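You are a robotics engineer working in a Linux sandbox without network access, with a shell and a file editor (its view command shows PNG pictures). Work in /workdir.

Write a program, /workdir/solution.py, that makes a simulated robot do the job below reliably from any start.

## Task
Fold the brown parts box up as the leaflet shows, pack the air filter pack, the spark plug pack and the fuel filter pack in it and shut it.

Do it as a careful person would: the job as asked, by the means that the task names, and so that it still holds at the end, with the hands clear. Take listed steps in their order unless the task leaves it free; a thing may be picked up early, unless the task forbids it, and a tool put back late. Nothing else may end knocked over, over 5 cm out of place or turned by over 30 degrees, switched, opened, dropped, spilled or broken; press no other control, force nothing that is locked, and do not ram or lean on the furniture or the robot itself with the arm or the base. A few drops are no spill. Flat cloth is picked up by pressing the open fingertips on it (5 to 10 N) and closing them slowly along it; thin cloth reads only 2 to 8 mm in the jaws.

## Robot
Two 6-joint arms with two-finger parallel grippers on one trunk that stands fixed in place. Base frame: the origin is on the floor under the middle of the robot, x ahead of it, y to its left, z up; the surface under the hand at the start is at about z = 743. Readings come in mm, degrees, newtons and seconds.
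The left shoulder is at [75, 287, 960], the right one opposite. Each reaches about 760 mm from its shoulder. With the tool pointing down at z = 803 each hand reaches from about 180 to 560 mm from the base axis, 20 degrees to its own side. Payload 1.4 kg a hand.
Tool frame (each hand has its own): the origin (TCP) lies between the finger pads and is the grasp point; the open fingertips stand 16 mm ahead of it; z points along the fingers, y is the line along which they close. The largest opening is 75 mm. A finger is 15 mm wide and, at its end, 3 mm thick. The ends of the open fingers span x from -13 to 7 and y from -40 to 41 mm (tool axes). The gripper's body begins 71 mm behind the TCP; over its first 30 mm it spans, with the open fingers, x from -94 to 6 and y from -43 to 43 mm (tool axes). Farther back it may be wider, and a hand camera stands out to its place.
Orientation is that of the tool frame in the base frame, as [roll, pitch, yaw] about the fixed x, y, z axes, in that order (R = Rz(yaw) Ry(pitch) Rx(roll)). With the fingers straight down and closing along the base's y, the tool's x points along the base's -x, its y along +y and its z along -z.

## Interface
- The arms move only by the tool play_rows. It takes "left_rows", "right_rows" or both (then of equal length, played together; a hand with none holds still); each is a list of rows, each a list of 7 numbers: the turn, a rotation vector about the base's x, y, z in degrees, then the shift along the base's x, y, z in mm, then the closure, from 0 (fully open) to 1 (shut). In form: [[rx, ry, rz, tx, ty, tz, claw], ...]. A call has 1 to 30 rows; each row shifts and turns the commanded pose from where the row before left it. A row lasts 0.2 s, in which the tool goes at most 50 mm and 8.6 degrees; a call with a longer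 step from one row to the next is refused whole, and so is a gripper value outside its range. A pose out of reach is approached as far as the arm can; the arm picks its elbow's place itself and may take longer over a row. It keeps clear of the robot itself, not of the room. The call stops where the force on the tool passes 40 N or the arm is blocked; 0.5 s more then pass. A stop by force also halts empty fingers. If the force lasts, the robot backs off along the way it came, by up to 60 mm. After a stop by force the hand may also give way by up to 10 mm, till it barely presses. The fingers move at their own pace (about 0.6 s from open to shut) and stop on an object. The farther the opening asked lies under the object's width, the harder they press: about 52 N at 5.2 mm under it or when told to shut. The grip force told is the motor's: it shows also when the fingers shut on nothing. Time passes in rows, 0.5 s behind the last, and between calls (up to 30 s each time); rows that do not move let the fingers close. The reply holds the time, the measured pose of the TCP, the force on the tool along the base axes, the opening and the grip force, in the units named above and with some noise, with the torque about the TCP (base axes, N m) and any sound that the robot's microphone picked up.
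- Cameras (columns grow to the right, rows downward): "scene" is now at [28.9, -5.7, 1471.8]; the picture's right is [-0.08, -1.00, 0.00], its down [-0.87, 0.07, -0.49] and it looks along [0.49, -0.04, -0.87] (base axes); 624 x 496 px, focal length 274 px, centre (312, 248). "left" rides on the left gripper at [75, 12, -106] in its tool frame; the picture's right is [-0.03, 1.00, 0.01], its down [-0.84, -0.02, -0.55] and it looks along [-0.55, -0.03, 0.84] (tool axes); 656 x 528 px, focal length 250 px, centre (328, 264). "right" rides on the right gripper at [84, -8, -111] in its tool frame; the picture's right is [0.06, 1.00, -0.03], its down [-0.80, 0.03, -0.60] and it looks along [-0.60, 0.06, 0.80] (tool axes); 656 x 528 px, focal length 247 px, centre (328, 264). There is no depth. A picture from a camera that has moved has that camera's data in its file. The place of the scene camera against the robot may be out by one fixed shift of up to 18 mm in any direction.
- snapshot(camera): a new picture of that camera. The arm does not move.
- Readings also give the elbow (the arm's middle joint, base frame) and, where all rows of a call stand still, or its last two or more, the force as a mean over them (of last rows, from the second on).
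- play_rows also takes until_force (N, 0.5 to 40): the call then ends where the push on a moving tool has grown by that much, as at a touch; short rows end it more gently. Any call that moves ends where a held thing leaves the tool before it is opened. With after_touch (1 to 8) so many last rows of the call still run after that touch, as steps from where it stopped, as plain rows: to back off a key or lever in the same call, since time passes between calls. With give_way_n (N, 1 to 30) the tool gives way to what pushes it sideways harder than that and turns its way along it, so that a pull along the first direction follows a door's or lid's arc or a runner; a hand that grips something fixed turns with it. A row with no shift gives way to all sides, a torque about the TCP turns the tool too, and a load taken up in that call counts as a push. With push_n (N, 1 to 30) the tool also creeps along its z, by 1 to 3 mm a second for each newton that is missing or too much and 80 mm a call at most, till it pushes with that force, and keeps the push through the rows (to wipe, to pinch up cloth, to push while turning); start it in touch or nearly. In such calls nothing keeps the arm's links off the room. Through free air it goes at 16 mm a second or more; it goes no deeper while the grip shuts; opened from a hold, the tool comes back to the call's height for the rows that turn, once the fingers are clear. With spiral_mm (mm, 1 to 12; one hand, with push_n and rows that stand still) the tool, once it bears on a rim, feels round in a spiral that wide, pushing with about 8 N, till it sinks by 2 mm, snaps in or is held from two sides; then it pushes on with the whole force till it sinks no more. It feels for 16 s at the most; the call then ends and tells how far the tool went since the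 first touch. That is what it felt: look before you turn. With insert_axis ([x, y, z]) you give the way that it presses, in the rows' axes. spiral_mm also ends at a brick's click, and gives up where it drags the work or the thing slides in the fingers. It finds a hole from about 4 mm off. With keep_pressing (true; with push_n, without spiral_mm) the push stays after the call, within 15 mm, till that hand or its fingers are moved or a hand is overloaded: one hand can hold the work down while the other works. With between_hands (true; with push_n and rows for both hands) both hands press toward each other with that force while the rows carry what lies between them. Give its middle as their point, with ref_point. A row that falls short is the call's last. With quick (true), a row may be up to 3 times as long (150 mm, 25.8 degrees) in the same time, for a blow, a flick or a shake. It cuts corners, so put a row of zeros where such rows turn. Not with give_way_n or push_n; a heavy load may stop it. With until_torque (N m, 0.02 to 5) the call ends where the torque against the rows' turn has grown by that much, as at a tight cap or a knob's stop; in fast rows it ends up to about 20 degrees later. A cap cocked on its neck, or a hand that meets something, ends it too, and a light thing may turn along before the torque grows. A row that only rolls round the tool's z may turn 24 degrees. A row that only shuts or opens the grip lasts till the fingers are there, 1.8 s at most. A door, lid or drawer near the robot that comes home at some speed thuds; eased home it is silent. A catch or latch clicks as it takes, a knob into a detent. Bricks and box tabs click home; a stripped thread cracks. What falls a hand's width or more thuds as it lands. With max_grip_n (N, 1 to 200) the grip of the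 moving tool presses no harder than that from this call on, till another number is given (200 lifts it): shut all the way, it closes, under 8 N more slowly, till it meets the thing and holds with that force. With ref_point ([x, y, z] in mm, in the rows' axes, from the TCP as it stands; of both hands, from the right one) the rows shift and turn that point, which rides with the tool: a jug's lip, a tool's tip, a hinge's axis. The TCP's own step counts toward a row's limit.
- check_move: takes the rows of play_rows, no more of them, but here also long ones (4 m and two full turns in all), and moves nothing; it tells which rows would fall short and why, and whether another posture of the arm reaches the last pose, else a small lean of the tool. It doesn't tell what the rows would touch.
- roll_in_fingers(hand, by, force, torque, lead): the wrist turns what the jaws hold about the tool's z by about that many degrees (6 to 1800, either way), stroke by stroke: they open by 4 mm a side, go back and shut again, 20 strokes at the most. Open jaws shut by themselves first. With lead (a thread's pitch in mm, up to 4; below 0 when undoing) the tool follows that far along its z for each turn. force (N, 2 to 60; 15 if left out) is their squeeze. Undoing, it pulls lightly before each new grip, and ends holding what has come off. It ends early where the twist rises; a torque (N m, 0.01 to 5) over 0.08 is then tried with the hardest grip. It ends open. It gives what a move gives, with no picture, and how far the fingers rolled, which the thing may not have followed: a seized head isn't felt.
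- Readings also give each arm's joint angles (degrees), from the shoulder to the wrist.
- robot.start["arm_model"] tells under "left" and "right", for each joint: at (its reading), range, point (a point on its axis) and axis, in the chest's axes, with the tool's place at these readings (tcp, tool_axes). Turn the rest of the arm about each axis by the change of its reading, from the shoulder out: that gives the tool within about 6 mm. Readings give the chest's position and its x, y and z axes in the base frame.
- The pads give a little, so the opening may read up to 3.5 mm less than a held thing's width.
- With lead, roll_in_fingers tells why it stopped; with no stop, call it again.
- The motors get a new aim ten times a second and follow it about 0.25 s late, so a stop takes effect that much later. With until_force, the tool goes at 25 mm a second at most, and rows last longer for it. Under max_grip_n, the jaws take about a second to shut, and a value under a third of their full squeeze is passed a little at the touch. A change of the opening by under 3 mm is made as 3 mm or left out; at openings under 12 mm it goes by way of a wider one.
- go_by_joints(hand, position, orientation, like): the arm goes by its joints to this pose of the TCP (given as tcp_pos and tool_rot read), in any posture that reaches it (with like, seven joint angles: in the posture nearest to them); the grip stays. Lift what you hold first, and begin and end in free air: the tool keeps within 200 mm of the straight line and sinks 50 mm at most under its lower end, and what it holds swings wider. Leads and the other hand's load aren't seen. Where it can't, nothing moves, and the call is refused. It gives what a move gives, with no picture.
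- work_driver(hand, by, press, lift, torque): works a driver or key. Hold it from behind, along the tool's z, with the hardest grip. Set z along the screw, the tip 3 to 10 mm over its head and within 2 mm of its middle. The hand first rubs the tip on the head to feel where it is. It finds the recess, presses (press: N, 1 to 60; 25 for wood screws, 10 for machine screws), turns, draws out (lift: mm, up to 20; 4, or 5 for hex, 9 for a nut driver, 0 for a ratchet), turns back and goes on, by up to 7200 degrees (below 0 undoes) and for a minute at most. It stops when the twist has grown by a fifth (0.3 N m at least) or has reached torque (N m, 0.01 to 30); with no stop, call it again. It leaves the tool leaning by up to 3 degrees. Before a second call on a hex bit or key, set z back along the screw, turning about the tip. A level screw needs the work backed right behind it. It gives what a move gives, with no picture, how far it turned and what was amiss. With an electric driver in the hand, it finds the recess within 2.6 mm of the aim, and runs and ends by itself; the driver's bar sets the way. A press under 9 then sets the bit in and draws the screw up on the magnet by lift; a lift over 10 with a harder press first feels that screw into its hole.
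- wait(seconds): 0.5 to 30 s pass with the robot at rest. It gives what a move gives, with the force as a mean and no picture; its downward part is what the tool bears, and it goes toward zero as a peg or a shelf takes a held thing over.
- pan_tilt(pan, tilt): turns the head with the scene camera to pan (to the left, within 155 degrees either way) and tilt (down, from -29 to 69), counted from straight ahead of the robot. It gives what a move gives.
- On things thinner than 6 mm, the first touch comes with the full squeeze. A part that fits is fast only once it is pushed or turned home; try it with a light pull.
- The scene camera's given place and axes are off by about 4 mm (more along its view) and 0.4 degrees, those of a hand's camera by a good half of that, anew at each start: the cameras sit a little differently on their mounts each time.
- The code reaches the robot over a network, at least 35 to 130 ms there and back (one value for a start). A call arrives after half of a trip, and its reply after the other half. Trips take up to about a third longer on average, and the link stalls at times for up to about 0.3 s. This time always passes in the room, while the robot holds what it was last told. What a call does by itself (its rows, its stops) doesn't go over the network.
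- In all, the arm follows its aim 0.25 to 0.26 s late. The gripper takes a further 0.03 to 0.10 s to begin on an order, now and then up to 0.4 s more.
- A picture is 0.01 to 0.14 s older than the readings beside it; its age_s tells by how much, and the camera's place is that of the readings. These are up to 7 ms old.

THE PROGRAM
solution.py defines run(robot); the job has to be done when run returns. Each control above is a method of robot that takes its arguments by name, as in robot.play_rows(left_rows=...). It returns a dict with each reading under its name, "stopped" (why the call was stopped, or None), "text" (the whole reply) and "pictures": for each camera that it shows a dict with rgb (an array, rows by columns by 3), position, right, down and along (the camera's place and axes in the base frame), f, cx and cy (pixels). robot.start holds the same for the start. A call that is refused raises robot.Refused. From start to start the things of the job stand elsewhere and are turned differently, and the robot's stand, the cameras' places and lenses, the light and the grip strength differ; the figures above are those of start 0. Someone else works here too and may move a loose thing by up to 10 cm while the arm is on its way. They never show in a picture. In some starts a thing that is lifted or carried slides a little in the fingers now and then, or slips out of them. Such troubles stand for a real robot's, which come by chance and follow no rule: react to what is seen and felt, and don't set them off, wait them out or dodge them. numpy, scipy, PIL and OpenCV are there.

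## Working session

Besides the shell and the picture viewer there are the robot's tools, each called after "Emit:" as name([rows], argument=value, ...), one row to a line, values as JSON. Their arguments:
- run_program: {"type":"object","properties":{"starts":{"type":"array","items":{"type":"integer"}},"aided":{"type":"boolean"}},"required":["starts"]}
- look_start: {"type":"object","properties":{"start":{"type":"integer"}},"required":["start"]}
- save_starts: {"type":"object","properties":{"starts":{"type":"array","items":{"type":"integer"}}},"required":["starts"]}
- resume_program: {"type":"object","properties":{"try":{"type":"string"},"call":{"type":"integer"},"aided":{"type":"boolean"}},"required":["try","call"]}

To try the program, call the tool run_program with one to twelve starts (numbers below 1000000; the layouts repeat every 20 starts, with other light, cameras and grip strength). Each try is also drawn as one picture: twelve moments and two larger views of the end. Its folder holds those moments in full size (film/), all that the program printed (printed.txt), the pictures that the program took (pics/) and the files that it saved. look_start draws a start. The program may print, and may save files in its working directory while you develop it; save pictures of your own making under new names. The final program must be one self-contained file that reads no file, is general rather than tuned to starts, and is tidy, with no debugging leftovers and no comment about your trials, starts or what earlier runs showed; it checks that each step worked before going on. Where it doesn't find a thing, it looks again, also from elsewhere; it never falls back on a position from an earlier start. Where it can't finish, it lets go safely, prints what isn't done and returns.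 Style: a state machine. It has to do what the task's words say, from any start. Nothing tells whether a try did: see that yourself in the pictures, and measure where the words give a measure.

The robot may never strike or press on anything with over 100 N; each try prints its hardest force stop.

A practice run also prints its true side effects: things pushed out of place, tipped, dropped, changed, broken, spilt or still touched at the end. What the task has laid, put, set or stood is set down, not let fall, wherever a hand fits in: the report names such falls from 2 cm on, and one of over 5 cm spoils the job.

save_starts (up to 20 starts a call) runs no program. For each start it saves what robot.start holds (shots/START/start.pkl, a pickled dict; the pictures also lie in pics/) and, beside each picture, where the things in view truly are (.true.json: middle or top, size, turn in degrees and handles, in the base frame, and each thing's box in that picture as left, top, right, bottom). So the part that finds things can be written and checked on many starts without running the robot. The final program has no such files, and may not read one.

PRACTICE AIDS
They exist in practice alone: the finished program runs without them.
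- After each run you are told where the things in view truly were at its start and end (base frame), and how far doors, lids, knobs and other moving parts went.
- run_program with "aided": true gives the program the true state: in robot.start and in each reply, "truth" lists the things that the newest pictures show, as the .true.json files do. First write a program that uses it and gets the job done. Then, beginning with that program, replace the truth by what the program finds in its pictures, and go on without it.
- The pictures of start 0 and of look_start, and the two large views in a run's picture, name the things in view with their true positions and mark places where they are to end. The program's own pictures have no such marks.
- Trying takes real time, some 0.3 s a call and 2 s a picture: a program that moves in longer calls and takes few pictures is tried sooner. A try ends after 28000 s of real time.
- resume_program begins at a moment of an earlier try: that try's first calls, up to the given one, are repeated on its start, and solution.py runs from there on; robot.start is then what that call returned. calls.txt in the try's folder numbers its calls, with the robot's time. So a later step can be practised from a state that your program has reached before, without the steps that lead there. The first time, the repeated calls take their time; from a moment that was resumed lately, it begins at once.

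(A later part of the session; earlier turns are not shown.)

Emit:
run_program(starts=[108,115,118,119,203,106,113,109,102], aided=true)

```text
start 108: the program ran to its end; ended at 1271 s after 876 calls; force stops 1, the hardest at 40 N; side effects: none; picture: runs/107_start108/film.png
truly, at the start (base frame, mm): brown parts box middle [339.0, 13.0, 736.0], turned 162.0 degrees; air filter pack middle [488.0, 267.0, 745.0], turned -165.0 degrees; brown parts box inside top [338.0, 11.0, 737.0], turned 162.0 degrees; spark plug pack middle [465.0, -252.0, 747.0], turned 88.0 degrees; fuel filter pack middle [428.0, -394.0, 747.0], turned -31.0 degrees; brown parts box front wall middle [373.0, 116.0, 736.0], turned to -0.0 degrees (shut 90.0, open 0.0); brown parts box wall top middle [382.0, 144.0, 736.0], turned to -0.0 degrees (shut 90.0, open 0.0); brown parts box right front ear middle [256.0, 154.0, 736.0], turned to -0.0 degrees (shut 90.0, open 0.0); brown parts box right side middle [222.0, 51.0, 736.0], turned to 0.0 degrees (shut 90.0, open 0.0); brown parts box inner wall middle [391.0, 172.0, 736.0], turned to -0.0 degrees (shut 90.0, open 0.0); brown parts box left front ear middle [489.0, 76.0, 736.0], turned to -0.0 degrees (shut 90.0, open 0.0); brown parts box left side middle [456.0, -26.0, 736.0], turned to 0.0 degrees (shut 90.0, open 0.0); brown parts box back wall middle [305.0, -90.0, 736.0], turned to -0.0 degrees (shut 90.0, open 0.0); brown parts box right back ear middle [188.0, -51.0, 736.0], turned to 0.0 degrees (shut 90.0, open 0.0); brown parts box left back ear middle [422.0, -128.0, 736.0], turned to 0.0 degrees (shut 90.0, open 0.0); brown parts box lid flap middle [242.0, -281.0, 736.0], turned to 0.0 degrees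 (shut 90.0, open 0.0)
truly, at the end (base frame, mm): brown parts box wall top middle [400.0, 172.0, 789.0], turned to 87.3 degrees (shut 90.0, open 0.0); brown parts box front wall middle [400.0, 175.0, 763.0], turned to 89.5 degrees (shut 90.0, open 0.0); brown parts box inner wall middle [400.0, 168.0, 763.0], turned to 92.0 degrees (shut 90.0, open 0.0); brown parts box lid flap middle [400.0, 164.0, 760.0], turned to 85.5 degrees (shut 90.0, open 0.0); brown parts box right side middle [299.0, 98.0, 763.0], turned to 89.7 degrees (shut 90.0, open 0.0); brown parts box right lid wing middle [304.0, 94.0, 765.0], turned to 91.0 degrees (shut 90.0, open 0.0); brown parts box lid middle [396.0, 87.0, 786.0], turned to 94.3 degrees (shut 90.0, open 0.0)
truly, parts that move: brown parts box front wall turns from 90 (shut) to 0 (open) degrees: -0 at the start, -0.1 to 90.8 on the way, 89.5 at the end; brown parts box wall top turns from 90 (shut) to 0 (open) degrees: -0 at the start, -0.1 to 97.2 on the way, 87.3 at the end; brown parts box right front ear turns from 90 (shut) to 0 (open) degrees: -0 at the start, -21.3 to 159.2 on the way, 89.6 at the end; brown parts box right side turns from 90 (shut) to 0 (open) degrees: 0 at the start, 0 to 144.1 on the way, 89.7 at the end; brown parts box inner wall turns from 90 (shut) to 0 (open) degrees: -0 at the start, -0.8 to 108.4 on the way, 92 at the end; brown parts box left front ear turns from 90 (shut) to 0 (open) degrees: -0 at the start, -16.8 to 160.3 on the way, 89.6 at the end; brown parts box left side turns from 90 (shut) to 0 (open) degrees: 0 at the start, 0 to 142.4 on the way, 89.7 at the end; brown parts box back wall turns from 90 (shut) to 0 (open) degrees: -0 at the start, -0.3 to 90.5 on the way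, 88.1 at the end

start 115: the program ran to its end; ended at 1081 s after 800 calls; force stops 0; side effects: none; picture: runs/107_start115/film.png
truly, at the start (base frame, mm): brown parts box middle [437.0, 137.0, 741.0], turned -156.0 degrees; air filter pack middle [510.0, -293.0, 751.0], turned -103.0 degrees; brown parts box inside top [438.0, 135.0, 742.0], turned -156.0 degrees; spark plug pack middle [555.0, 339.0, 751.0], turned 97.0 degrees; fuel filter pack middle [357.0, -278.0, 751.0], turned 117.0 degrees; brown parts box right side middle [325.0, 87.0, 741.0], turned to 0.0 degrees (shut 90.0, open 0.0); brown parts box right front ear middle [281.0, 186.0, 741.0], turned to -0.0 degrees (shut 90.0, open 0.0); brown parts box front wall middle [393.0, 236.0, 741.0], turned to -0.0 degrees (shut 90.0, open 0.0); brown parts box wall top middle [381.0, 263.0, 741.0], turned to -0.0 degrees (shut 90.0, open 0.0); brown parts box right back ear middle [368.0, -11.0, 741.0], turned to 0.0 degrees (shut 90.0, open 0.0); brown parts box inner wall middle [370.0, 290.0, 741.0], turned to -0.0 degrees (shut 90.0, open 0.0); brown parts box back wall middle [481.0, 38.0, 741.0], turned to -0.0 degrees (shut 90.0, open 0.0); brown parts box right lid wing middle [421.0, -105.0, 741.0], turned to 0.0 degrees (shut 90.0, open 0.0); brown parts box left front ear middle [506.0, 285.0, 741.0], turned to -0.0 degrees (shut 90.0, open 0.0); brown parts box left side middle [550.0, 187.0, 741.0], turned to 0.0 degrees (shut 90.0, open 0.0); brown parts box left back ear middle [593.0, 88.0, 741.0], turned to 0.0 degrees (shut 90.0, open 0.0)
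truly, at the end (base frame, mm): brown parts box middle [336.0, 428.0, 741.0], turned 168.0 degrees; air filter pack middle [338.0, 414.0, 754.0], turned -103.0 degrees; brown parts box inside top [336.0, 427.0, 742.0], turned 168.0 degrees; spark plug pack middle [399.0, 402.0, 754.0], turned -103.0 degrees; fuel filter pack middle [359.0, 81.0, 751.0], turned 91.0 degrees; brown parts box right side middle [241.0, 449.0, 767.0], turned to 89.2 degrees (shut 90.0, open 0.0); brown parts box right back ear middle [253.0, 364.0, 768.0], turned to 86.1 degrees (shut 90.0, open 0.0); brown parts box wall top middle [352.0, 505.0, 794.0], turned to 86.3 degrees (shut 90.0, open 0.0); brown parts box inner wall middle [352.0, 501.0, 768.0], turned to 93.0 degrees (shut 90.0, open 0.0); brown parts box front wall middle [353.0, 508.0, 767.0], turned to 89.5 degrees (shut 90.0, open 0.0); brown parts box back wall middle [313.0, 323.0, 746.0], turned to 11.8 degrees (shut 90.0, open 0.0); brown parts box left back ear middle [385.0, 336.0, 768.0], turned to 86.4 degrees (shut 90.0, open 0.0); brown parts box right lid wing middle [203.0, 244.0, 786.0], turned to 92.9 degrees (shut 90.0, open 0.0); brown parts box left side middle [431.0, 408.0, 767.0], turned to 89.2 degrees (shut 90.0, open 0.0); brown parts box lid middle [292.0, 224.0, 766.0], turned to -1.3 degrees (shut 90.0, open 0.0); brown parts box left lid wing middle [382.0, 205.0, 786.0], turned to 91.5 degrees (shut 90.0, open 0.0)
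truly, parts that move: brown parts box right side turns from 90 (shut) to 0 (open) degrees: 0 at the start, 0 to 142.9 on the way, 89.2 at the end; brown parts box right front ear turns from 90 (shut) to 0 (open) degrees: -0 at the start, -18 to 158.5 on the way, 89.6 at the end; brown parts box front wall turns from 90 (shut) to 0 (open) degrees: -0 at the start, -0.1 to 90.5 on the way, 89.5 at the end; brown parts box wall top turns from 90 (shut) to 0 (open) degrees: -0 at the start, -0.1 to 89.8 on the way, 86.3 at the end; brown parts box right back ear turns from 90 (shut) to 0 (open) degrees: 0 at the start, -18 to 164.8 on the way, 86.1 at the end; brown parts box inner wall turns from 90 (shut) to 0 (open) degrees: -0 at the start, -0 to 109.3 on the way, 93 at the end; brown parts box back wall turns from 90 (shut) to 0 (open) degrees: -0 at the start, -1.7 to 90.5 on the way, 11.8 at the end; brown parts box right lid wing turns from 90 (shut) to 0 (open) degrees: 0 at the start, 0 to 172 on the way, 92.9 at the end

start 118: the program ran to its end; ended at 1210 s after 899 calls; force stops 0; side effects: none; picture: runs/107_start118/film.png
truly, at the start (base frame, mm): brown parts box middle [504.0, 94.0, 750.0], turned 141.0 degrees; air filter pack middle [493.0, -242.0, 760.0], turned -1.0 degrees; brown parts box inside top [503.0, 92.0, 751.0], turned 141.0 degrees; spark plug pack middle [369.0, 368.0, 760.0], turned 145.0 degrees; fuel filter pack middle [285.0, -296.0, 760.0], turned 102.0 degrees; brown parts box lid flap middle [308.0, -146.0, 750.0], turned to 0.0 degrees (shut 90.0, open 0.0); brown parts box right side middle [408.0, 171.0, 750.0], turned to 0.0 degrees (shut 90.0, open 0.0); brown parts box lid middle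 [370.0, -70.0, 750.0], turned to 0.0 degrees (shut 90.0, open 0.0); brown parts box left lid wing middle [456.0, -144.0, 750.0], turned to 0.0 degrees (shut 90.0, open 0.0); brown parts box right back ear middle [341.0, 88.0, 750.0], turned to 0.0 degrees (shut 90.0, open 0.0); brown parts box right front ear middle [476.0, 255.0, 750.0], turned to -0.0 degrees (shut 90.0, open 0.0); brown parts box right lid wing middle [281.0, -2.0, 750.0], turned to 0.0 degrees (shut 90.0, open 0.0); brown parts box back wall middle [435.0, 10.0, 750.0], turned to -0.0 degrees (shut 90.0, open 0.0); brown parts box left back ear middle [531.0, -67.0, 750.0], turned to 0.0 degrees (shut 90.0, open 0.0); brown parts box front wall middle [572.0, 178.0, 750.0], turned to -0.0 degrees (shut 90.0, open 0.0); brown parts box wall top middle [591.0, 201.0, 750.0], turned to -0.0 degrees (shut 90.0, open 0.0)
truly, at the end (base frame, mm): brown parts box middle [404.0, 86.0, 750.0], turned 177.0 degrees; brown parts box wall top middle [408.0, 164.0, 803.0], turned to 87.1 degrees (shut 90.0, open 0.0); brown parts box front wall middle [409.0, 168.0, 777.0], turned to 89.5 degrees (shut 90.0, open 0.0); brown parts box inner wall middle [408.0, 160.0, 777.0], turned to 92.1 degrees (shut 90.0, open 0.0); brown parts box lid flap middle [408.0, 156.0, 777.0], turned to 86.1 degrees (shut 90.0, open 0.0); brown parts box right side middle [308.0, 91.0, 777.0], turned to 89.6 degrees (shut 90.0, open 0.0); brown parts box right lid wing middle [314.0, 86.0, 781.0], turned to 95.4 degrees (shut 90.0, open 0.0); brown parts box lid middle [404.0, 79.0, 801.0], turned to 93.7 degrees (shut 90.0, open 0.0)
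truly, parts that move: brown parts box lid flap turns from 90 (shut) to 0 (open) degrees: 0 at the start, -9.6 to 124.7 on the way, 86.1 at the end; brown parts box right side turns from 90 (shut) to 0 (open) degrees: 0 at the start, 0 to 144.6 on the way, 89.6 at the end; brown parts box lid turns from 90 (shut) to 0 (open) degrees: 0 at the start, -1.1 to 93.7 on the way, 93.7 at the end; brown parts box left lid wing turns from 90 (shut) to 0 (open) degrees: 0 at the start, 0 to 172 on the way, 90.8 at the end; brown parts box right back ear turns from 90 (shut) to 0 (open) degrees: 0 at the start, -22.4 to 161.8 on the way, 89.5 at the end; brown parts box right front ear turns from 90 (shut) to 0 (open) degrees: -0 at the start, -22.5 to 160.6 on the way, 89.6 at the end; brown parts box right lid wing turns from 90 (shut) to 0 (open) degrees: 0 at the start, 0 to 172 on the way, 95.4 at the end; brown parts box back wall turns from 90 (shut) to 0 (open) degrees: -0 at the start, -0.1 to 90.5 on the way, 87.7 at the end

start 119: the program ran to its end; ended at 774 s after 575 calls; force stops 0; side effects: kit box on the floor; picture: runs/107_start119/film.png
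truly, at the start (base frame, mm): brown parts box middle [452.0, -132.0, 732.0], turned -39.0 degrees; air filter pack middle [517.0, 266.0, 741.0], turned -61.0 degrees; brown parts box inside top [453.0, -131.0, 733.0], turned -39.0 degrees; spark plug pack middle [562.0, -315.0, 743.0], turned 72.0 degrees; fuel filter pack middle [436.0, -462.0, 743.0], turned -67.0 degrees; brown parts box left side middle [356.0, -54.0, 732.0], turned to 0.0 degrees (shut 90.0, open 0.0); brown parts box left back ear middle [424.0, 29.0, 732.0], turned to 0.0 degrees (shut 90.0, open 0.0); brown parts box left front ear middle [289.0, -138.0, 732.0], turned to -0.0 degrees (shut 90.0, open 0.0); brown parts box inner wall middle [346.0, -262.0, 732.0], turned to -0.0 degrees (shut 90.0, open 0.0); brown parts box wall top middle [365.0, -239.0, 732.0], turned to -0.0 degrees (shut 90.0, open 0.0); brown parts box front wall middle [384.0, -216.0, 732.0], turned to -0.0 degrees (shut 90.0, open 0.0); brown parts box left lid wing middle [499.0, 106.0, 732.0], turned to 0.0 degrees (shut 90.0, open 0.0); brown parts box back wall middle [520.0, -48.0, 732.0], turned to -0.0 degrees (shut 90.0, open 0.0); brown parts box right front ear middle [480.0, -293.0, 732.0], turned to -0.0 degrees (shut 90.0, open 0.0); brown parts box lid middle [585.0, 32.0, 732.0], turned to 0.0 degrees (shut 90.0, open 0.0); brown parts box right side middle [548.0, -209.0, 732.0], turned to 0.0 degrees (shut 90.0, open 0.0)
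truly, at the end (base frame, mm): brown parts box middle [480.0, -61.0, -8.0], turned 19.0 degrees; air filter pack middle [470.0, 347.0, 741.0], turned -179.0 degrees; brown parts box inside top [479.0, -59.0, -7.0], turned 19.0 degrees; spark plug pack middle [413.0, -368.0, 743.0], turned 1.0 degrees; fuel filter pack middle [436.0, -462.0, 743.0], turned -67.0 degrees
truly, parts that move: brown parts box left side turns from 90 (shut) to 0 (open) degrees: 0 at the start, 0 to 145 on the way, 89.2 at the end; brown parts box left back ear turns from 90 (shut) to 0 (open) degrees: 0 at the start, -23.4 to 165 on the way, 86.2 at the end; brown parts box left front ear turns from 90 (shut) to 0 (open) degrees: -0 at the start, -23.5 to 160.5 on the way, 89.6 at the end; brown parts box inner wall turns from 90 (shut) to 0 (open) degrees: -0 at the start, -0 to 108.6 on the way, 89.3 at the end; brown parts box wall top turns from 90 (shut) to 0 (open) degrees: -0 at the start, -0.1 to 97.1 on the way, 90 at the end; brown parts box front wall turns from 90 (shut) to 0 (open) degrees: -0 at the start, -0.1 to 90.5 on the way, 89.5 at the end; brown parts box left lid wing turns from 90 (shut) to 0 (open) degrees: 0 at the start, 0 to 0.1 on the way, 0.1 at the end; brown parts box back wall turns from 90 (shut) to 0 (open) degrees: -0 at the start, -0.9 to 0.2 on the way, -0.1 at the end

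start 203: the program ran to its end; ended at 1192 s after 914 calls; force stops 0; side effects: none; picture: runs/107_start203/film.png
truly, at the start (base frame, mm): brown parts box middle [356.0, 110.0, 736.0], turned 2.0 degrees; air filter pack middle [517.0, -268.0, 746.0], turned -11.0 degrees; brown parts box inside top [356.0, 112.0, 738.0], turned 2.0 degrees; spark plug pack middle [203.0, 450.0, 747.0], turned 28.0 degrees; fuel filter pack middle [347.0, -137.0, 747.0], turned -49.0 degrees; brown parts box back wall middle [351.0, 219.0, 736.0], turned to -0.0 degrees (shut 90.0, open 0.0); brown parts box left back ear middle [228.0, 213.0, 736.0], turned to 0.0 degrees (shut 90.0, open 0.0); brown parts box lid middle [347.0, 322.0, 736.0], turned to 0.0 degrees (shut 90.0, open 0.0); brown parts box left lid wing middle [234.0, 320.0, 736.0], turned to 0.0 degrees (shut 90.0, open 0.0); brown parts box right back ear middle [474.0, 223.0, 736.0], turned to 0.0 degrees (shut 90.0, open 0.0); brown parts box left side middle [233.0, 105.0, 736.0], turned to 0.0 degrees (shut 90.0, open 0.0); brown parts box right lid wing middle [459.0, 330.0, 736.0], turned to 0.0 degrees (shut 90.0, open 0.0); brown parts box right side middle [479.0, 116.0, 736.0], turned to 0.0 degrees (shut 90.0, open 0.0); brown parts box lid flap middle [342.0, 420.0, 736.0], turned to 0.0 degrees (shut 90.0, open 0.0); brown parts box front wall middle [360.0, 2.0, 736.0], turned to -0.0 degrees (shut 90.0, open 0.0); brown parts box left front ear middle [238.0, -2.0, 736.0], turned to -0.0 degrees (shut 90.0, open 0.0)
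truly, at the end (base frame, mm): brown parts box middle [408.0, -68.0, 736.0], turned -1.0 degrees; air filter pack middle [406.0, -66.0, 749.0], turned 88.0 degrees; brown parts box inside top [408.0, -67.0, 738.0], turned -1.0 degrees; spark plug pack middle [203.0, 450.0, 747.0], turned 28.0 degrees; fuel filter pack middle [464.0, -71.0, 750.0], turned 88.0 degrees; brown parts box lid flap middle [414.0, 195.0, 860.0], turned to 53.9 degrees (shut 90.0, open 0.0); brown parts box left lid wing middle [322.0, 121.0, 820.0], turned to 93.1 degrees (shut 90.0, open 0.0); brown parts box wall top middle [406.0, -147.0, 790.0], turned to 87.2 degrees (shut 90.0, open 0.0); brown parts box front wall middle [406.0, -150.0, 763.0], turned to 89.5 degrees (shut 90.0, open 0.0); brown parts box inner wall middle [406.0, -143.0, 764.0], turned to 92.0 degrees (shut 90.0, open 0.0); brown parts box lid middle [413.0, 126.0, 801.0], turned to -0.2 degrees (shut 90.0, open 0.0); brown parts box left side middle [311.0, -66.0, 763.0], turned to 89.2 degrees (shut 90.0, open 0.0); brown parts box right lid wing middle [503.0, 117.0, 820.0], turned to 93.5 degrees (shut 90.0, open 0.0)
truly, parts that move: brown parts box back wall turns from 90 (shut) to 0 (open) degrees: -0 at the start, -2.5 to 90.5 on the way, 29.8 at the end; brown parts box left back ear turns from 90 (shut) to 0 (open) degrees: 0 at the start, -19.5 to 163.5 on the way, 86.7 at the end; brown parts box lid turns from 90 (shut) to 0 (open) degrees: 0 at the start, -2.3 to 14.5 on the way, -0.2 at the end; brown parts box left lid wing turns from 90 (shut) to 0 (open) degrees: 0 at the start, 0 to 172 on the way, 93.1 at the end; brown parts box right back ear turns from 90 (shut) to 0 (open) degrees: 0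 at the start, -13.1 to 163.1 on the way, 86.8 at the end; brown parts box left side turns from 90 (shut) to 0 (open) degrees: 0 at the start, 0 to 143.7 on the way, 89.2 at the end; brown parts box right lid wing turns from 90 (shut) to 0 (open) degrees: 0 at the start, 0 to 172 on the way, 93.5 at the end; brown parts box right side turns from 90 (shut) to 0 (open) degrees: 0 at the start, 0 to 141 on the way, 89.2 at the end

start 106: the program ran to its end; ended at 1309 s after 971 calls; force stops 0; side effects: none; picture: runs/107_start106/film.png
truly, at the start (base frame, mm): brown parts box middle [304.0, 97.0, 742.0], turned 20.0 degrees; air filter pack middle [562.0, -67.0, 751.0], turned 31.0 degrees; brown parts box inside top [303.0, 99.0, 743.0], turned 20.0 degrees; spark plug pack middle [396.0, -152.0, 752.0], turned 156.0 degrees; fuel filter pack middle [63.0, 497.0, 753.0], turned -66.0 degrees; brown parts box left front ear middle [226.0, -47.0, 742.0], turned to -0.0 degrees (shut 90.0, open 0.0); brown parts box front wall middle [341.0, -5.0, 742.0], turned to -0.0 degrees (shut 90.0, open 0.0); brown parts box wall top middle [352.0, -33.0, 742.0], turned to -0.0 degrees (shut 90.0, open 0.0); brown parts box inner wall middle [362.0, -60.0, 742.0], turned to -0.0 degrees (shut 90.0, open 0.0); brown parts box left side middle [188.0, 54.0, 742.0], turned to 0.0 degrees (shut 90.0, open 0.0); brown parts box right lid wing middle [335.0, 337.0, 742.0], turned to 0.0 degrees (shut 90.0, open 0.0); brown parts box right back ear middle [382.0, 241.0, 742.0], turned to 0.0 degrees (shut 90.0, open 0.0); brown parts box lid middle [230.0, 295.0, 742.0], turned to 0.0 degrees (shut 90.0, open 0.0); brown parts box back wall middle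 [266.0, 199.0, 742.0], turned to -0.0 degrees (shut 90.0, open 0.0); brown parts box right front ear middle [456.0, 39.0, 742.0], turned to -0.0 degrees (shut 90.0, open 0.0); brown parts box right side middle [419.0, 140.0, 742.0], turned to 0.0 degrees (shut 90.0, open 0.0)
truly, at the end (base frame, mm): brown parts box middle [404.0, -83.0, 742.0], turned 0.0 degrees; air filter pack middle [406.0, -82.0, 754.0], turned 90.0 degrees; brown parts box inside top [404.0, -81.0, 743.0], turned 0.0 degrees; spark plug pack middle [460.0, -86.0, 755.0], turned 90.0 degrees; fuel filter pack middle [348.0, -77.0, 756.0], turned 91.0 degrees; brown parts box lid flap middle [403.0, 174.0, 870.0], turned to 60.9 degrees (shut 90.0, open 0.0); brown parts box left front ear middle [337.0, -162.0, 769.0], turned to 89.6 degrees (shut 90.0, open 0.0); leaflet middle [551.0, 430.0, 873.0], turned -45.0 degrees; brown parts box wall top middle [405.0, -162.0, 795.0], turned to 86.6 degrees (shut 90.0, open 0.0); brown parts box front wall middle [405.0, -165.0, 768.0], turned to 89.5 degrees (shut 90.0, open 0.0); brown parts box left lid wing middle [312.0, 101.0, 828.0], turned to 92.9 degrees (shut 90.0, open 0.0); brown parts box inner wall middle [405.0, -158.0, 769.0], turned to 92.6 degrees (shut 90.0, open 0.0); brown parts box lid middle [403.0, 109.0, 809.0], turned to -0.1 degrees (shut 90.0, open 0.0); brown parts box right front ear middle [472.0, -161.0, 769.0], turned to 89.6 degrees (shut 90.0, open 0.0); brown parts box left side middle [307.0, -84.0, 768.0], turned to 89.2 degrees (shut 90.0, open 0.0); brown parts box right lid wing middle [496.0, 102.0, 828.0], turned to 88.5 degrees (shut 90.0, open 0.0)
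truly, parts that move: brown parts box left front ear turns from 90 (shut) to 0 (open) degrees: -0 at the start, -21.1 to 158.2 on the way, 89.6 at the end; brown parts box front wall turns from 90 (shut) to 0 (open) degrees: -0 at the start, -0.1 to 90.9 on the way, 89.5 at the end; brown parts box wall top turns from 90 (shut) to 0 (open) degrees: -0 at the start, -0.1 to 97.2 on the way, 86.6 at the end; brown parts box inner wall turns from 90 (shut) to 0 (open) degrees: -0 at the start, -0 to 109.2 on the way, 92.6 at the end; brown parts box left side turns from 90 (shut) to 0 (open) degrees: 0 at the start, 0 to 144.1 on the way, 89.2 at the end; brown parts box right lid wing turns from 90 (shut) to 0 (open) degrees: 0 at the start, 0 to 172 on the way, 88.5 at the end; brown parts box right back ear turns from 90 (shut) to 0 (open) degrees: 0 at the start, -27.2 to 162.5 on the way, 88.1 at the end; brown parts box lid turns from 90 (shut) to 0 (open) degrees: 0 at the start, -2.7 to 14.5 on the way, -0.1 at the end

start 113: the program ran to its end; ended at 1220 s after 881 calls; force stops 0; side effects: none; picture: runs/107_start113/film.png
truly, at the start (base frame, mm): brown parts box middle [379.0, -185.0, 750.0], turned 25.0 degrees; air filter pack middle [286.0, -506.0, 760.0], turned -24.0 degrees; brown parts box inside top [379.0, -184.0, 751.0], turned 25.0 degrees; spark plug pack middle [498.0, 286.0, 761.0], turned 152.0 degrees; fuel filter pack middle [214.0, -420.0, 760.0], turned 94.0 degrees; brown parts box lid middle [291.0, 7.0, 750.0], turned to -0.0 degrees (shut 90.0, open 0.0); brown parts box left front ear middle [313.0, -335.0, 750.0], turned to -0.0 degrees (shut 90.0, open 0.0); brown parts box left lid wing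 middle [188.0, -37.0, 750.0], turned to 0.0 degrees (shut 90.0, open 0.0); brown parts box back wall middle [334.0, -87.0, 750.0], turned to -0.0 degrees (shut 90.0, open 0.0); brown parts box lid flap middle [250.0, 96.0, 750.0], turned to 0.0 degrees (shut 90.0, open 0.0); brown parts box left side middle [268.0, -237.0, 750.0], turned to 0.0 degrees (shut 90.0, open 0.0); brown parts box right lid wing middle [392.0, 57.0, 750.0], turned to 0.0 degrees (shut 90.0, open 0.0); brown parts box left back ear middle [223.0, -139.0, 750.0], turned to 0.0 degrees (shut 90.0, open 0.0); brown parts box right back ear middle [446.0, -36.0, 750.0], turned to 0.0 degrees (shut 90.0, open 0.0); brown parts box front wall middle [425.0, -284.0, 750.0], turned to -0.0 degrees (shut 90.0, open 0.0); brown parts box wall top middle [437.0, -311.0, 750.0], turned to -0.0 degrees (shut 90.0, open 0.0)
truly, at the end (base frame, mm): brown parts box wall top middle [397.0, -160.0, 803.0], turned to 86.2 degrees (shut 90.0, open 0.0); brown parts box front wall middle [397.0, -163.0, 777.0], turned to 89.5 degrees (shut 90.0, open 0.0); brown parts box inner wall middle [397.0, -156.0, 777.0], turned to 93.0 degrees (shut 90.0, open 0.0); brown parts box left side middle [304.0, -78.0, 777.0], turned to 89.7 degrees (shut 90.0, open 0.0); brown parts box left lid wing middle [309.0, -73.0, 779.0], turned to 91.9 degrees (shut 90.0, open 0.0); brown parts box lid middle [400.0, -74.0, 800.0], turned to 94.7 degrees (shut 90.0, open 0.0)
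truly, parts that move: brown parts box lid turns from 90 (shut) to 0 (open) degrees: -0 at the start, -2.4 to 94.7 on the way, 94.7 at the end; brown parts box left front ear turns from 90 (shut) to 0 (open) degrees: -0 at the start, -18.6 to 159.4 on the way, 89.6 at the end; brown parts box left lid wing turns from 90 (shut) to 0 (open) degrees: 0 at the start, 0 to 172 on the way, 91.9 at the end; brown parts box back wall turns from 90 (shut) to 0 (open) degrees: -0 at the start, -0.5 to 90.5 on the way, 87.8 at the end; brown parts box lid flap turns from 90 (shut) to 0 (open) degrees: 0 at the start, -8.9 to 111.8 on the way, 85.1 at the end; brown parts box left side turns from 90 (shut) to 0 (open) degrees: 0 at the start, 0 to 143.1 on the way, 89.7 at the end; brown parts box right lid wing turns from 90 (shut) to 0 (open) degrees: 0 at the start, 0 to 172 on the way, 91.1 at the end; brown parts box left back ear turns from 90 (shut) to 0 (open) degrees: 0 at the start, -18.6 to 163.9 on the way, 89.6 at the end

start 109: the program ran to its end; ended at 1223 s after 903 calls; force stops 0; side effects: none; picture: runs/107_start109/film.png
truly, at the start (base frame, mm): brown parts box middle [519.0, 120.0, 742.0], turned 21.0 degrees; air filter pack middle [424.0, -154.0, 752.0], turned -22.0 degrees; brown parts box inside top [518.0, 122.0, 743.0], turned 21.0 degrees; spark plug pack middle [570.0, 475.0, 753.0], turned 170.0 degrees; fuel filter pack middle [453.0, -308.0, 752.0], turned -91.0 degrees; brown parts box left front ear middle [442.0, -24.0, 742.0], turned to -0.0 degrees (shut 90.0, open 0.0); brown parts box left back ear middle [365.0, 177.0, 742.0], turned to 0.0 degrees (shut 90.0, open 0.0); brown parts box left side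 middle [403.0, 76.0, 742.0], turned to 0.0 degrees (shut 90.0, open 0.0); brown parts box left lid wing middle [337.0, 281.0, 742.0], turned to 0.0 degrees (shut 90.0, open 0.0); brown parts box wall top middle [568.0, -9.0, 742.0], turned to -0.0 degrees (shut 90.0, open 0.0); brown parts box back wall middle [480.0, 221.0, 742.0], turned to -0.0 degrees (shut 90.0, open 0.0); brown parts box front wall middle [557.0, 19.0, 742.0], turned to -0.0 degrees (shut 90.0, open 0.0); brown parts box inner wall middle [578.0, -36.0, 742.0], turned to -0.0 degrees (shut 90.0, open 0.0); brown parts box lid middle [444.0, 318.0, 742.0], turned to 0.0 degrees (shut 90.0, open 0.0); brown parts box lid flap middle [409.0, 410.0, 742.0], turned to 0.0 degrees (shut 90.0, open 0.0); brown parts box right lid wing middle [547.0, 361.0, 742.0], turned to 0.0 degrees (shut 90.0, open 0.0)
truly, at the end (base frame, mm): brown parts box wall top middle [404.0, -193.0, 795.0], turned to 85.1 degrees (shut 90.0, open 0.0); brown parts box front wall middle [404.0, -197.0, 768.0], turned to 89.5 degrees (shut 90.0, open 0.0); brown parts box inner wall middle [404.0, -190.0, 769.0], turned to 94.1 degrees (shut 90.0, open 0.0); brown parts box left side middle [304.0, -119.0, 768.0], turned to 89.7 degrees (shut 90.0, open 0.0); brown parts box left lid wing middle [309.0, -114.0, 771.0], turned to 93.0 degrees (shut 90.0, open 0.0); brown parts box lid middle [400.0, -108.0, 792.0], turned to 94.6 degrees (shut 90.0, open 0.0); brown parts box right lid wing middle [492.0, -106.0, 771.0], turned to 89.8 degrees (shut 90.0, open 0.0); brown parts box right side middle [497.0, -111.0, 768.0], turned to 89.7 degrees (shut 90.0, open 0.0)
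truly, parts that move: brown parts box left front ear turns from 90 (shut) to 0 (open) degrees: -0 at the start, -19.7 to 159.9 on the way, 89.6 at the end; brown parts box left back ear turns from 90 (shut) to 0 (open) degrees: 0 at the start, -19.7 to 164.2 on the way, 89.7 at the end; brown parts box left side turns from 90 (shut) to 0 (open) degrees: 0 at the start, 0 to 143.5 on the way, 89.7 at the end; brown parts box left lid wing turns from 90 (shut) to 0 (open) degrees: 0 at the start, 0 to 172 on the way, 93 at the end; brown parts box wall top turns from 90 (shut) to 0 (open) degrees: -0 at the start, -0.7 to 94.9 on the way, 85.1 at the end; brown parts box back wall turns from 90 (shut) to 0 (open) degrees: -0 at the start, -0.3 to 90.5 on the way, 87.8 at the end; brown parts box front wall turns from 90 (shut) to 0 (open) degrees: -0 at the start, -0.1 to 90.5 on the way, 89.5 at the end; brown parts box inner wall turns from 90 (shut) to 0 (open) degrees: -0 at the start, -0 to 108.6 on the way, 94.1 at the end

start 102: the program ran to its end; ended at 1132 s after 798 calls; force stops 0; side effects: none; picture: runs/107_start102/film.png
truly, at the start (base frame, mm): brown parts box middle [278.0, 39.0, 735.0], turned 13.0 degrees; air filter pack middle [335.0, 443.0, 745.0], turned -150.0 degrees; brown parts box inside top [278.0, 41.0, 737.0], turned 13.0 degrees; spark plug pack middle [331.0, -286.0, 746.0], turned 20.0 degrees; fuel filter pack middle [225.0, -218.0, 746.0], turned 167.0 degrees; brown parts box inner wall middle [315.0, -124.0, 735.0], turned to -0.0 degrees (shut 90.0, open 0.0); brown parts box wall top middle [308.0, -96.0, 735.0], turned to -0.0 degrees (shut 90.0, open 0.0); brown parts box right back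 ear middle [375.0, 171.0, 735.0], turned to 0.0 degrees (shut 90.0, open 0.0); brown parts box front wall middle [302.0, -66.0, 735.0], turned to -0.0 degrees (shut 90.0, open 0.0); brown parts box right lid wing middle [342.0, 273.0, 735.0], turned to 0.0 degrees (shut 90.0, open 0.0); brown parts box right front ear middle [422.0, -39.0, 735.0], turned to -0.0 degrees (shut 90.0, open 0.0); brown parts box back wall middle [255.0, 145.0, 735.0], turned to -0.0 degrees (shut 90.0, open 0.0); brown parts box lid middle [232.0, 245.0, 735.0], turned to 0.0 degrees (shut 90.0, open 0.0); brown parts box right side middle [399.0, 66.0, 735.0], turned to 0.0 degrees (shut 90.0, open 0.0); brown parts box left front ear middle [182.0, -92.0, 735.0], turned to -0.0 degrees (shut 90.0, open 0.0); brown parts box lid flap middle [211.0, 342.0, 735.0], turned to 0.0 degrees (shut 90.0, open 0.0)
truly, at the end (base frame, mm): brown parts box middle [378.0, -49.0, 735.0], turned -4.0 degrees; air filter pack middle [336.0, -44.0, 748.0], turned 86.0 degrees; brown parts box inside top [378.0, -48.0, 737.0], turned -4.0 degrees; spark plug pack middle [391.0, -48.0, 749.0], turned 85.0 degrees; fuel filter pack middle [434.0, -53.0, 749.0], turned -94.0 degrees; brown parts box lid flap middle [395.0, 205.0, 869.0], turned to 55.6 degrees (shut 90.0, open 0.0); brown parts box left lid wing middle [299.0, 138.0, 825.0], turned to 93.2 degrees (shut 90.0, open 0.0); brown parts box lid middle [390.0, 141.0, 806.0], turned to -0.0 degrees (shut 90.0, open 0.0); brown parts box wall top middle [373.0, -128.0, 789.0], turned to 87.0 degrees (shut 90.0, open 0.0); brown parts box left front ear middle [305.0, -123.0, 762.0], turned to 89.6 degrees (shut 90.0, open 0.0); brown parts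 box front wall middle [372.0, -131.0, 762.0], turned to 89.5 degrees (shut 90.0, open 0.0); brown parts box inner wall middle [373.0, -124.0, 763.0], turned to 92.2 degrees (shut 90.0, open 0.0); brown parts box right lid wing middle [481.0, 126.0, 825.0], turned to 90.6 degrees (shut 90.0, open 0.0); brown parts box right front ear middle [440.0, -132.0, 762.0], turned to 89.6 degrees (shut 90.0, open 0.0); brown parts box left side middle [281.0, -43.0, 762.0], turned to 89.2 degrees (shut 90.0, open 0.0); brown parts box left back ear middle [316.0, 35.0, 762.0], turned to 86.5 degrees (shut 90.0, open 0.0)
truly, parts that move: brown parts box inner wall turns from 90 (shut) to 0 (open) degrees: -0 at the start, -0 to 108.6 on the way, 92.2 at the end; brown parts box wall top turns from 90 (shut) to 0 (open) degrees: -0 at the start, -0.1 to 97.5 on the way, 87 at the end; brown parts box right back ear turns from 90 (shut) to 0 (open) degrees: 0 at the start, -22.9 to 164.5 on the way, 89.4 at the end; brown parts box front wall turns from 90 (shut) to 0 (open) degrees: -0 at the start, -1 to 90.5 on the way, 89.5 at the end; brown parts box right lid wing turns from 90 (shut) to 0 (open) degrees: 0 at the start, 0 to 172 on the way, 90.6 at the end; brown parts box right front ear turns from 90 (shut) to 0 (open) degrees: -0 at the start, -22.9 to 160.6 on the way, 89.6 at the end; brown parts box back wall turns from 90 (shut) to 0 (open) degrees: -0 at the start, -1.2 to 90.5 on the way, 32.9 at the end; brown parts box lid turns from 90 (shut) to 0 (open) degrees: 0 at the start, -2.7 to 13.9 on the way, -0 at the end
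```

```bash
cd /workdir && wc -l src/*.py && cat q.sh f.sh && W=170 ./q.sh 107 '##|Trouble|FINAL|Error' | head -200
```

```text
   256 src/arm.py
    85 src/dev.py
    33 src/e1.py
    16 src/exp.py
    44 src/exp1.py
    10 src/exp2.py
   106 src/find.py
   461 src/fold.py
   465 src/job.py
    69 src/job0.py
   465 src/job1.py
   103 src/kin.py
   252 src/main.py
    53 src/model.py
   264 src/pack.py
   426 src/view.py
   399 src/work.py
     7 src/x.py
    10 src/y.py
  3524 total
#!/bin/bash
# q.sh RUN [grep pattern]: compact log
for d in $(ls -d runs/${1}*); do echo "## $d"; sed -z -E 's/ *# [0-9]+ stops so far[^\n]*\n//g' $d/printed.txt | sed 's/ *$//' | grep -v '^$' | grep -v -E '^  survey|\^|^    |^  File|Traceback' | grep -E "${2:-.}" | sed -E 's/\[ +/[/g; s/  +/ /g; s/\. / /g; s/\.\]/]/g; s/ filter pack| plug pack//g; s/the commanded pose is now the measured one//' | cut -c1-${W:-170}; done
W=${W:-260} ./q.sh $1 "${2:-.}" | sed -E 's/ ?T ([a-z_:+-]+ )?n[0-9]+ ([-0-9]+ [-0-9]+) [0-9]+ ([-0-9]+) [0-9]+ d \[[^]]*\]/ T \1\2 \3/' | grep -v -E "^T (air|spark|fuel)"
## runs/107_start102
!! Trouble shut 769 the box is not where it was raise_back clamp sight_box
FINAL done inner=92 rim=87 bear+=89 front=90 wing+=91 fear+=90 back=33 lid=-0 side+=89 fear-=90 flap=56 side-=89 wing-=93 bear-=86
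## runs/107_start106
!! Trouble wings 714 the finger has missed the panel flap g fold_lid_panel overfold
!! Trouble shut 942 the box is not where it was raise_back clamp sight_box
FINAL done fear-=90 front=90 rim=87 inner=93 side-=89 wing+=88 bear+=88 lid=-0 back=31 fear+=90 side+=89 flap=61 wing-=93 bear-=88
## runs/107_start108
FINAL done front=90 rim=87 fear-=90 side-=90 inner=92 fear+=90 side+=90 back=88 bear-=90 bear+=89 flap=86 wing+=92 lid=94 wing-=91
## runs/107_start109
!! Trouble press 878 the lid does not stay down
FINAL done fear-=90 bear-=90 side-=90 wing-=93 rim=85 back=88 front=90 inner=94 lid=95 flap=85 wing+=90 bear+=89 side+=90 fear+=90
## runs/107_start113
!! Trouble press 856 the lid does not stay down
FINAL done lid=95 fear-=90 wing-=92 back=88 flap=85 side-=90 wing+=91 bear-=90 bear+=89 front=90 rim=86 inner=93 fear+=90 side+=90
## runs/107_start115
!! Trouble pack 790 the box is not where it was g judge_lid
!! Trouble pack 793 the box is not where it was g judge_lid
!! Trouble pack 796 the box is not where it was g judge_lid
!! Trouble pack 799 the box is not where it was g judge_lid
FINAL pack side-=89 fear-=90 front=90 rim=86 bear-=86 inner=93 back=12 wing-=93 fear+=90 side+=89 bear+=86 lid=-1 flap=64 wing+=92
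## runs/107_start118
FINAL done flap=86 side-=90 lid=94 wing+=91 bear-=90 fear-=90 wing-=95 back=88 bear+=89 front=90 rim=87 side+=90 fear+=90 inner=92
## runs/107_start119
!! Trouble clear 33 the air is not between the fingers move_pack pick
!! Trouble back 486 the box is not where it was ready_lid pry sight_panel sight_box
!! Trouble back 516 the box is not to be seen find_box
!! Trouble back 544 the box is not to be seen find_box
!! Trouble back 572 the box is not to be seen find_box
FINAL back side-=89 bear-=86 fear-=90 inner=89 rim=90 front=90 wing-=0 back=-0 fear+=90 lid=0 side+=89 bear+=87 flap=0 wing+=19
## runs/107_start203
!! Trouble pack 827 the spark is not where it was seen box_pack move_pack pick
!! Trouble pack 843 the spark is not where it was seen box_pack move_pack pick
!! Trouble pack 873 the spark is not where it was seen box_pack move_pack pick
!! Trouble pack 909 the spark is not where it was seen box_pack move_pack pick
FINAL pack back=30 bear-=87 lid=-0 wing-=93 bear+=87 side-=89 wing+=94 side+=89 flap=54 front=90 fear-=90 inner=92 rim=87 fear+=90
```

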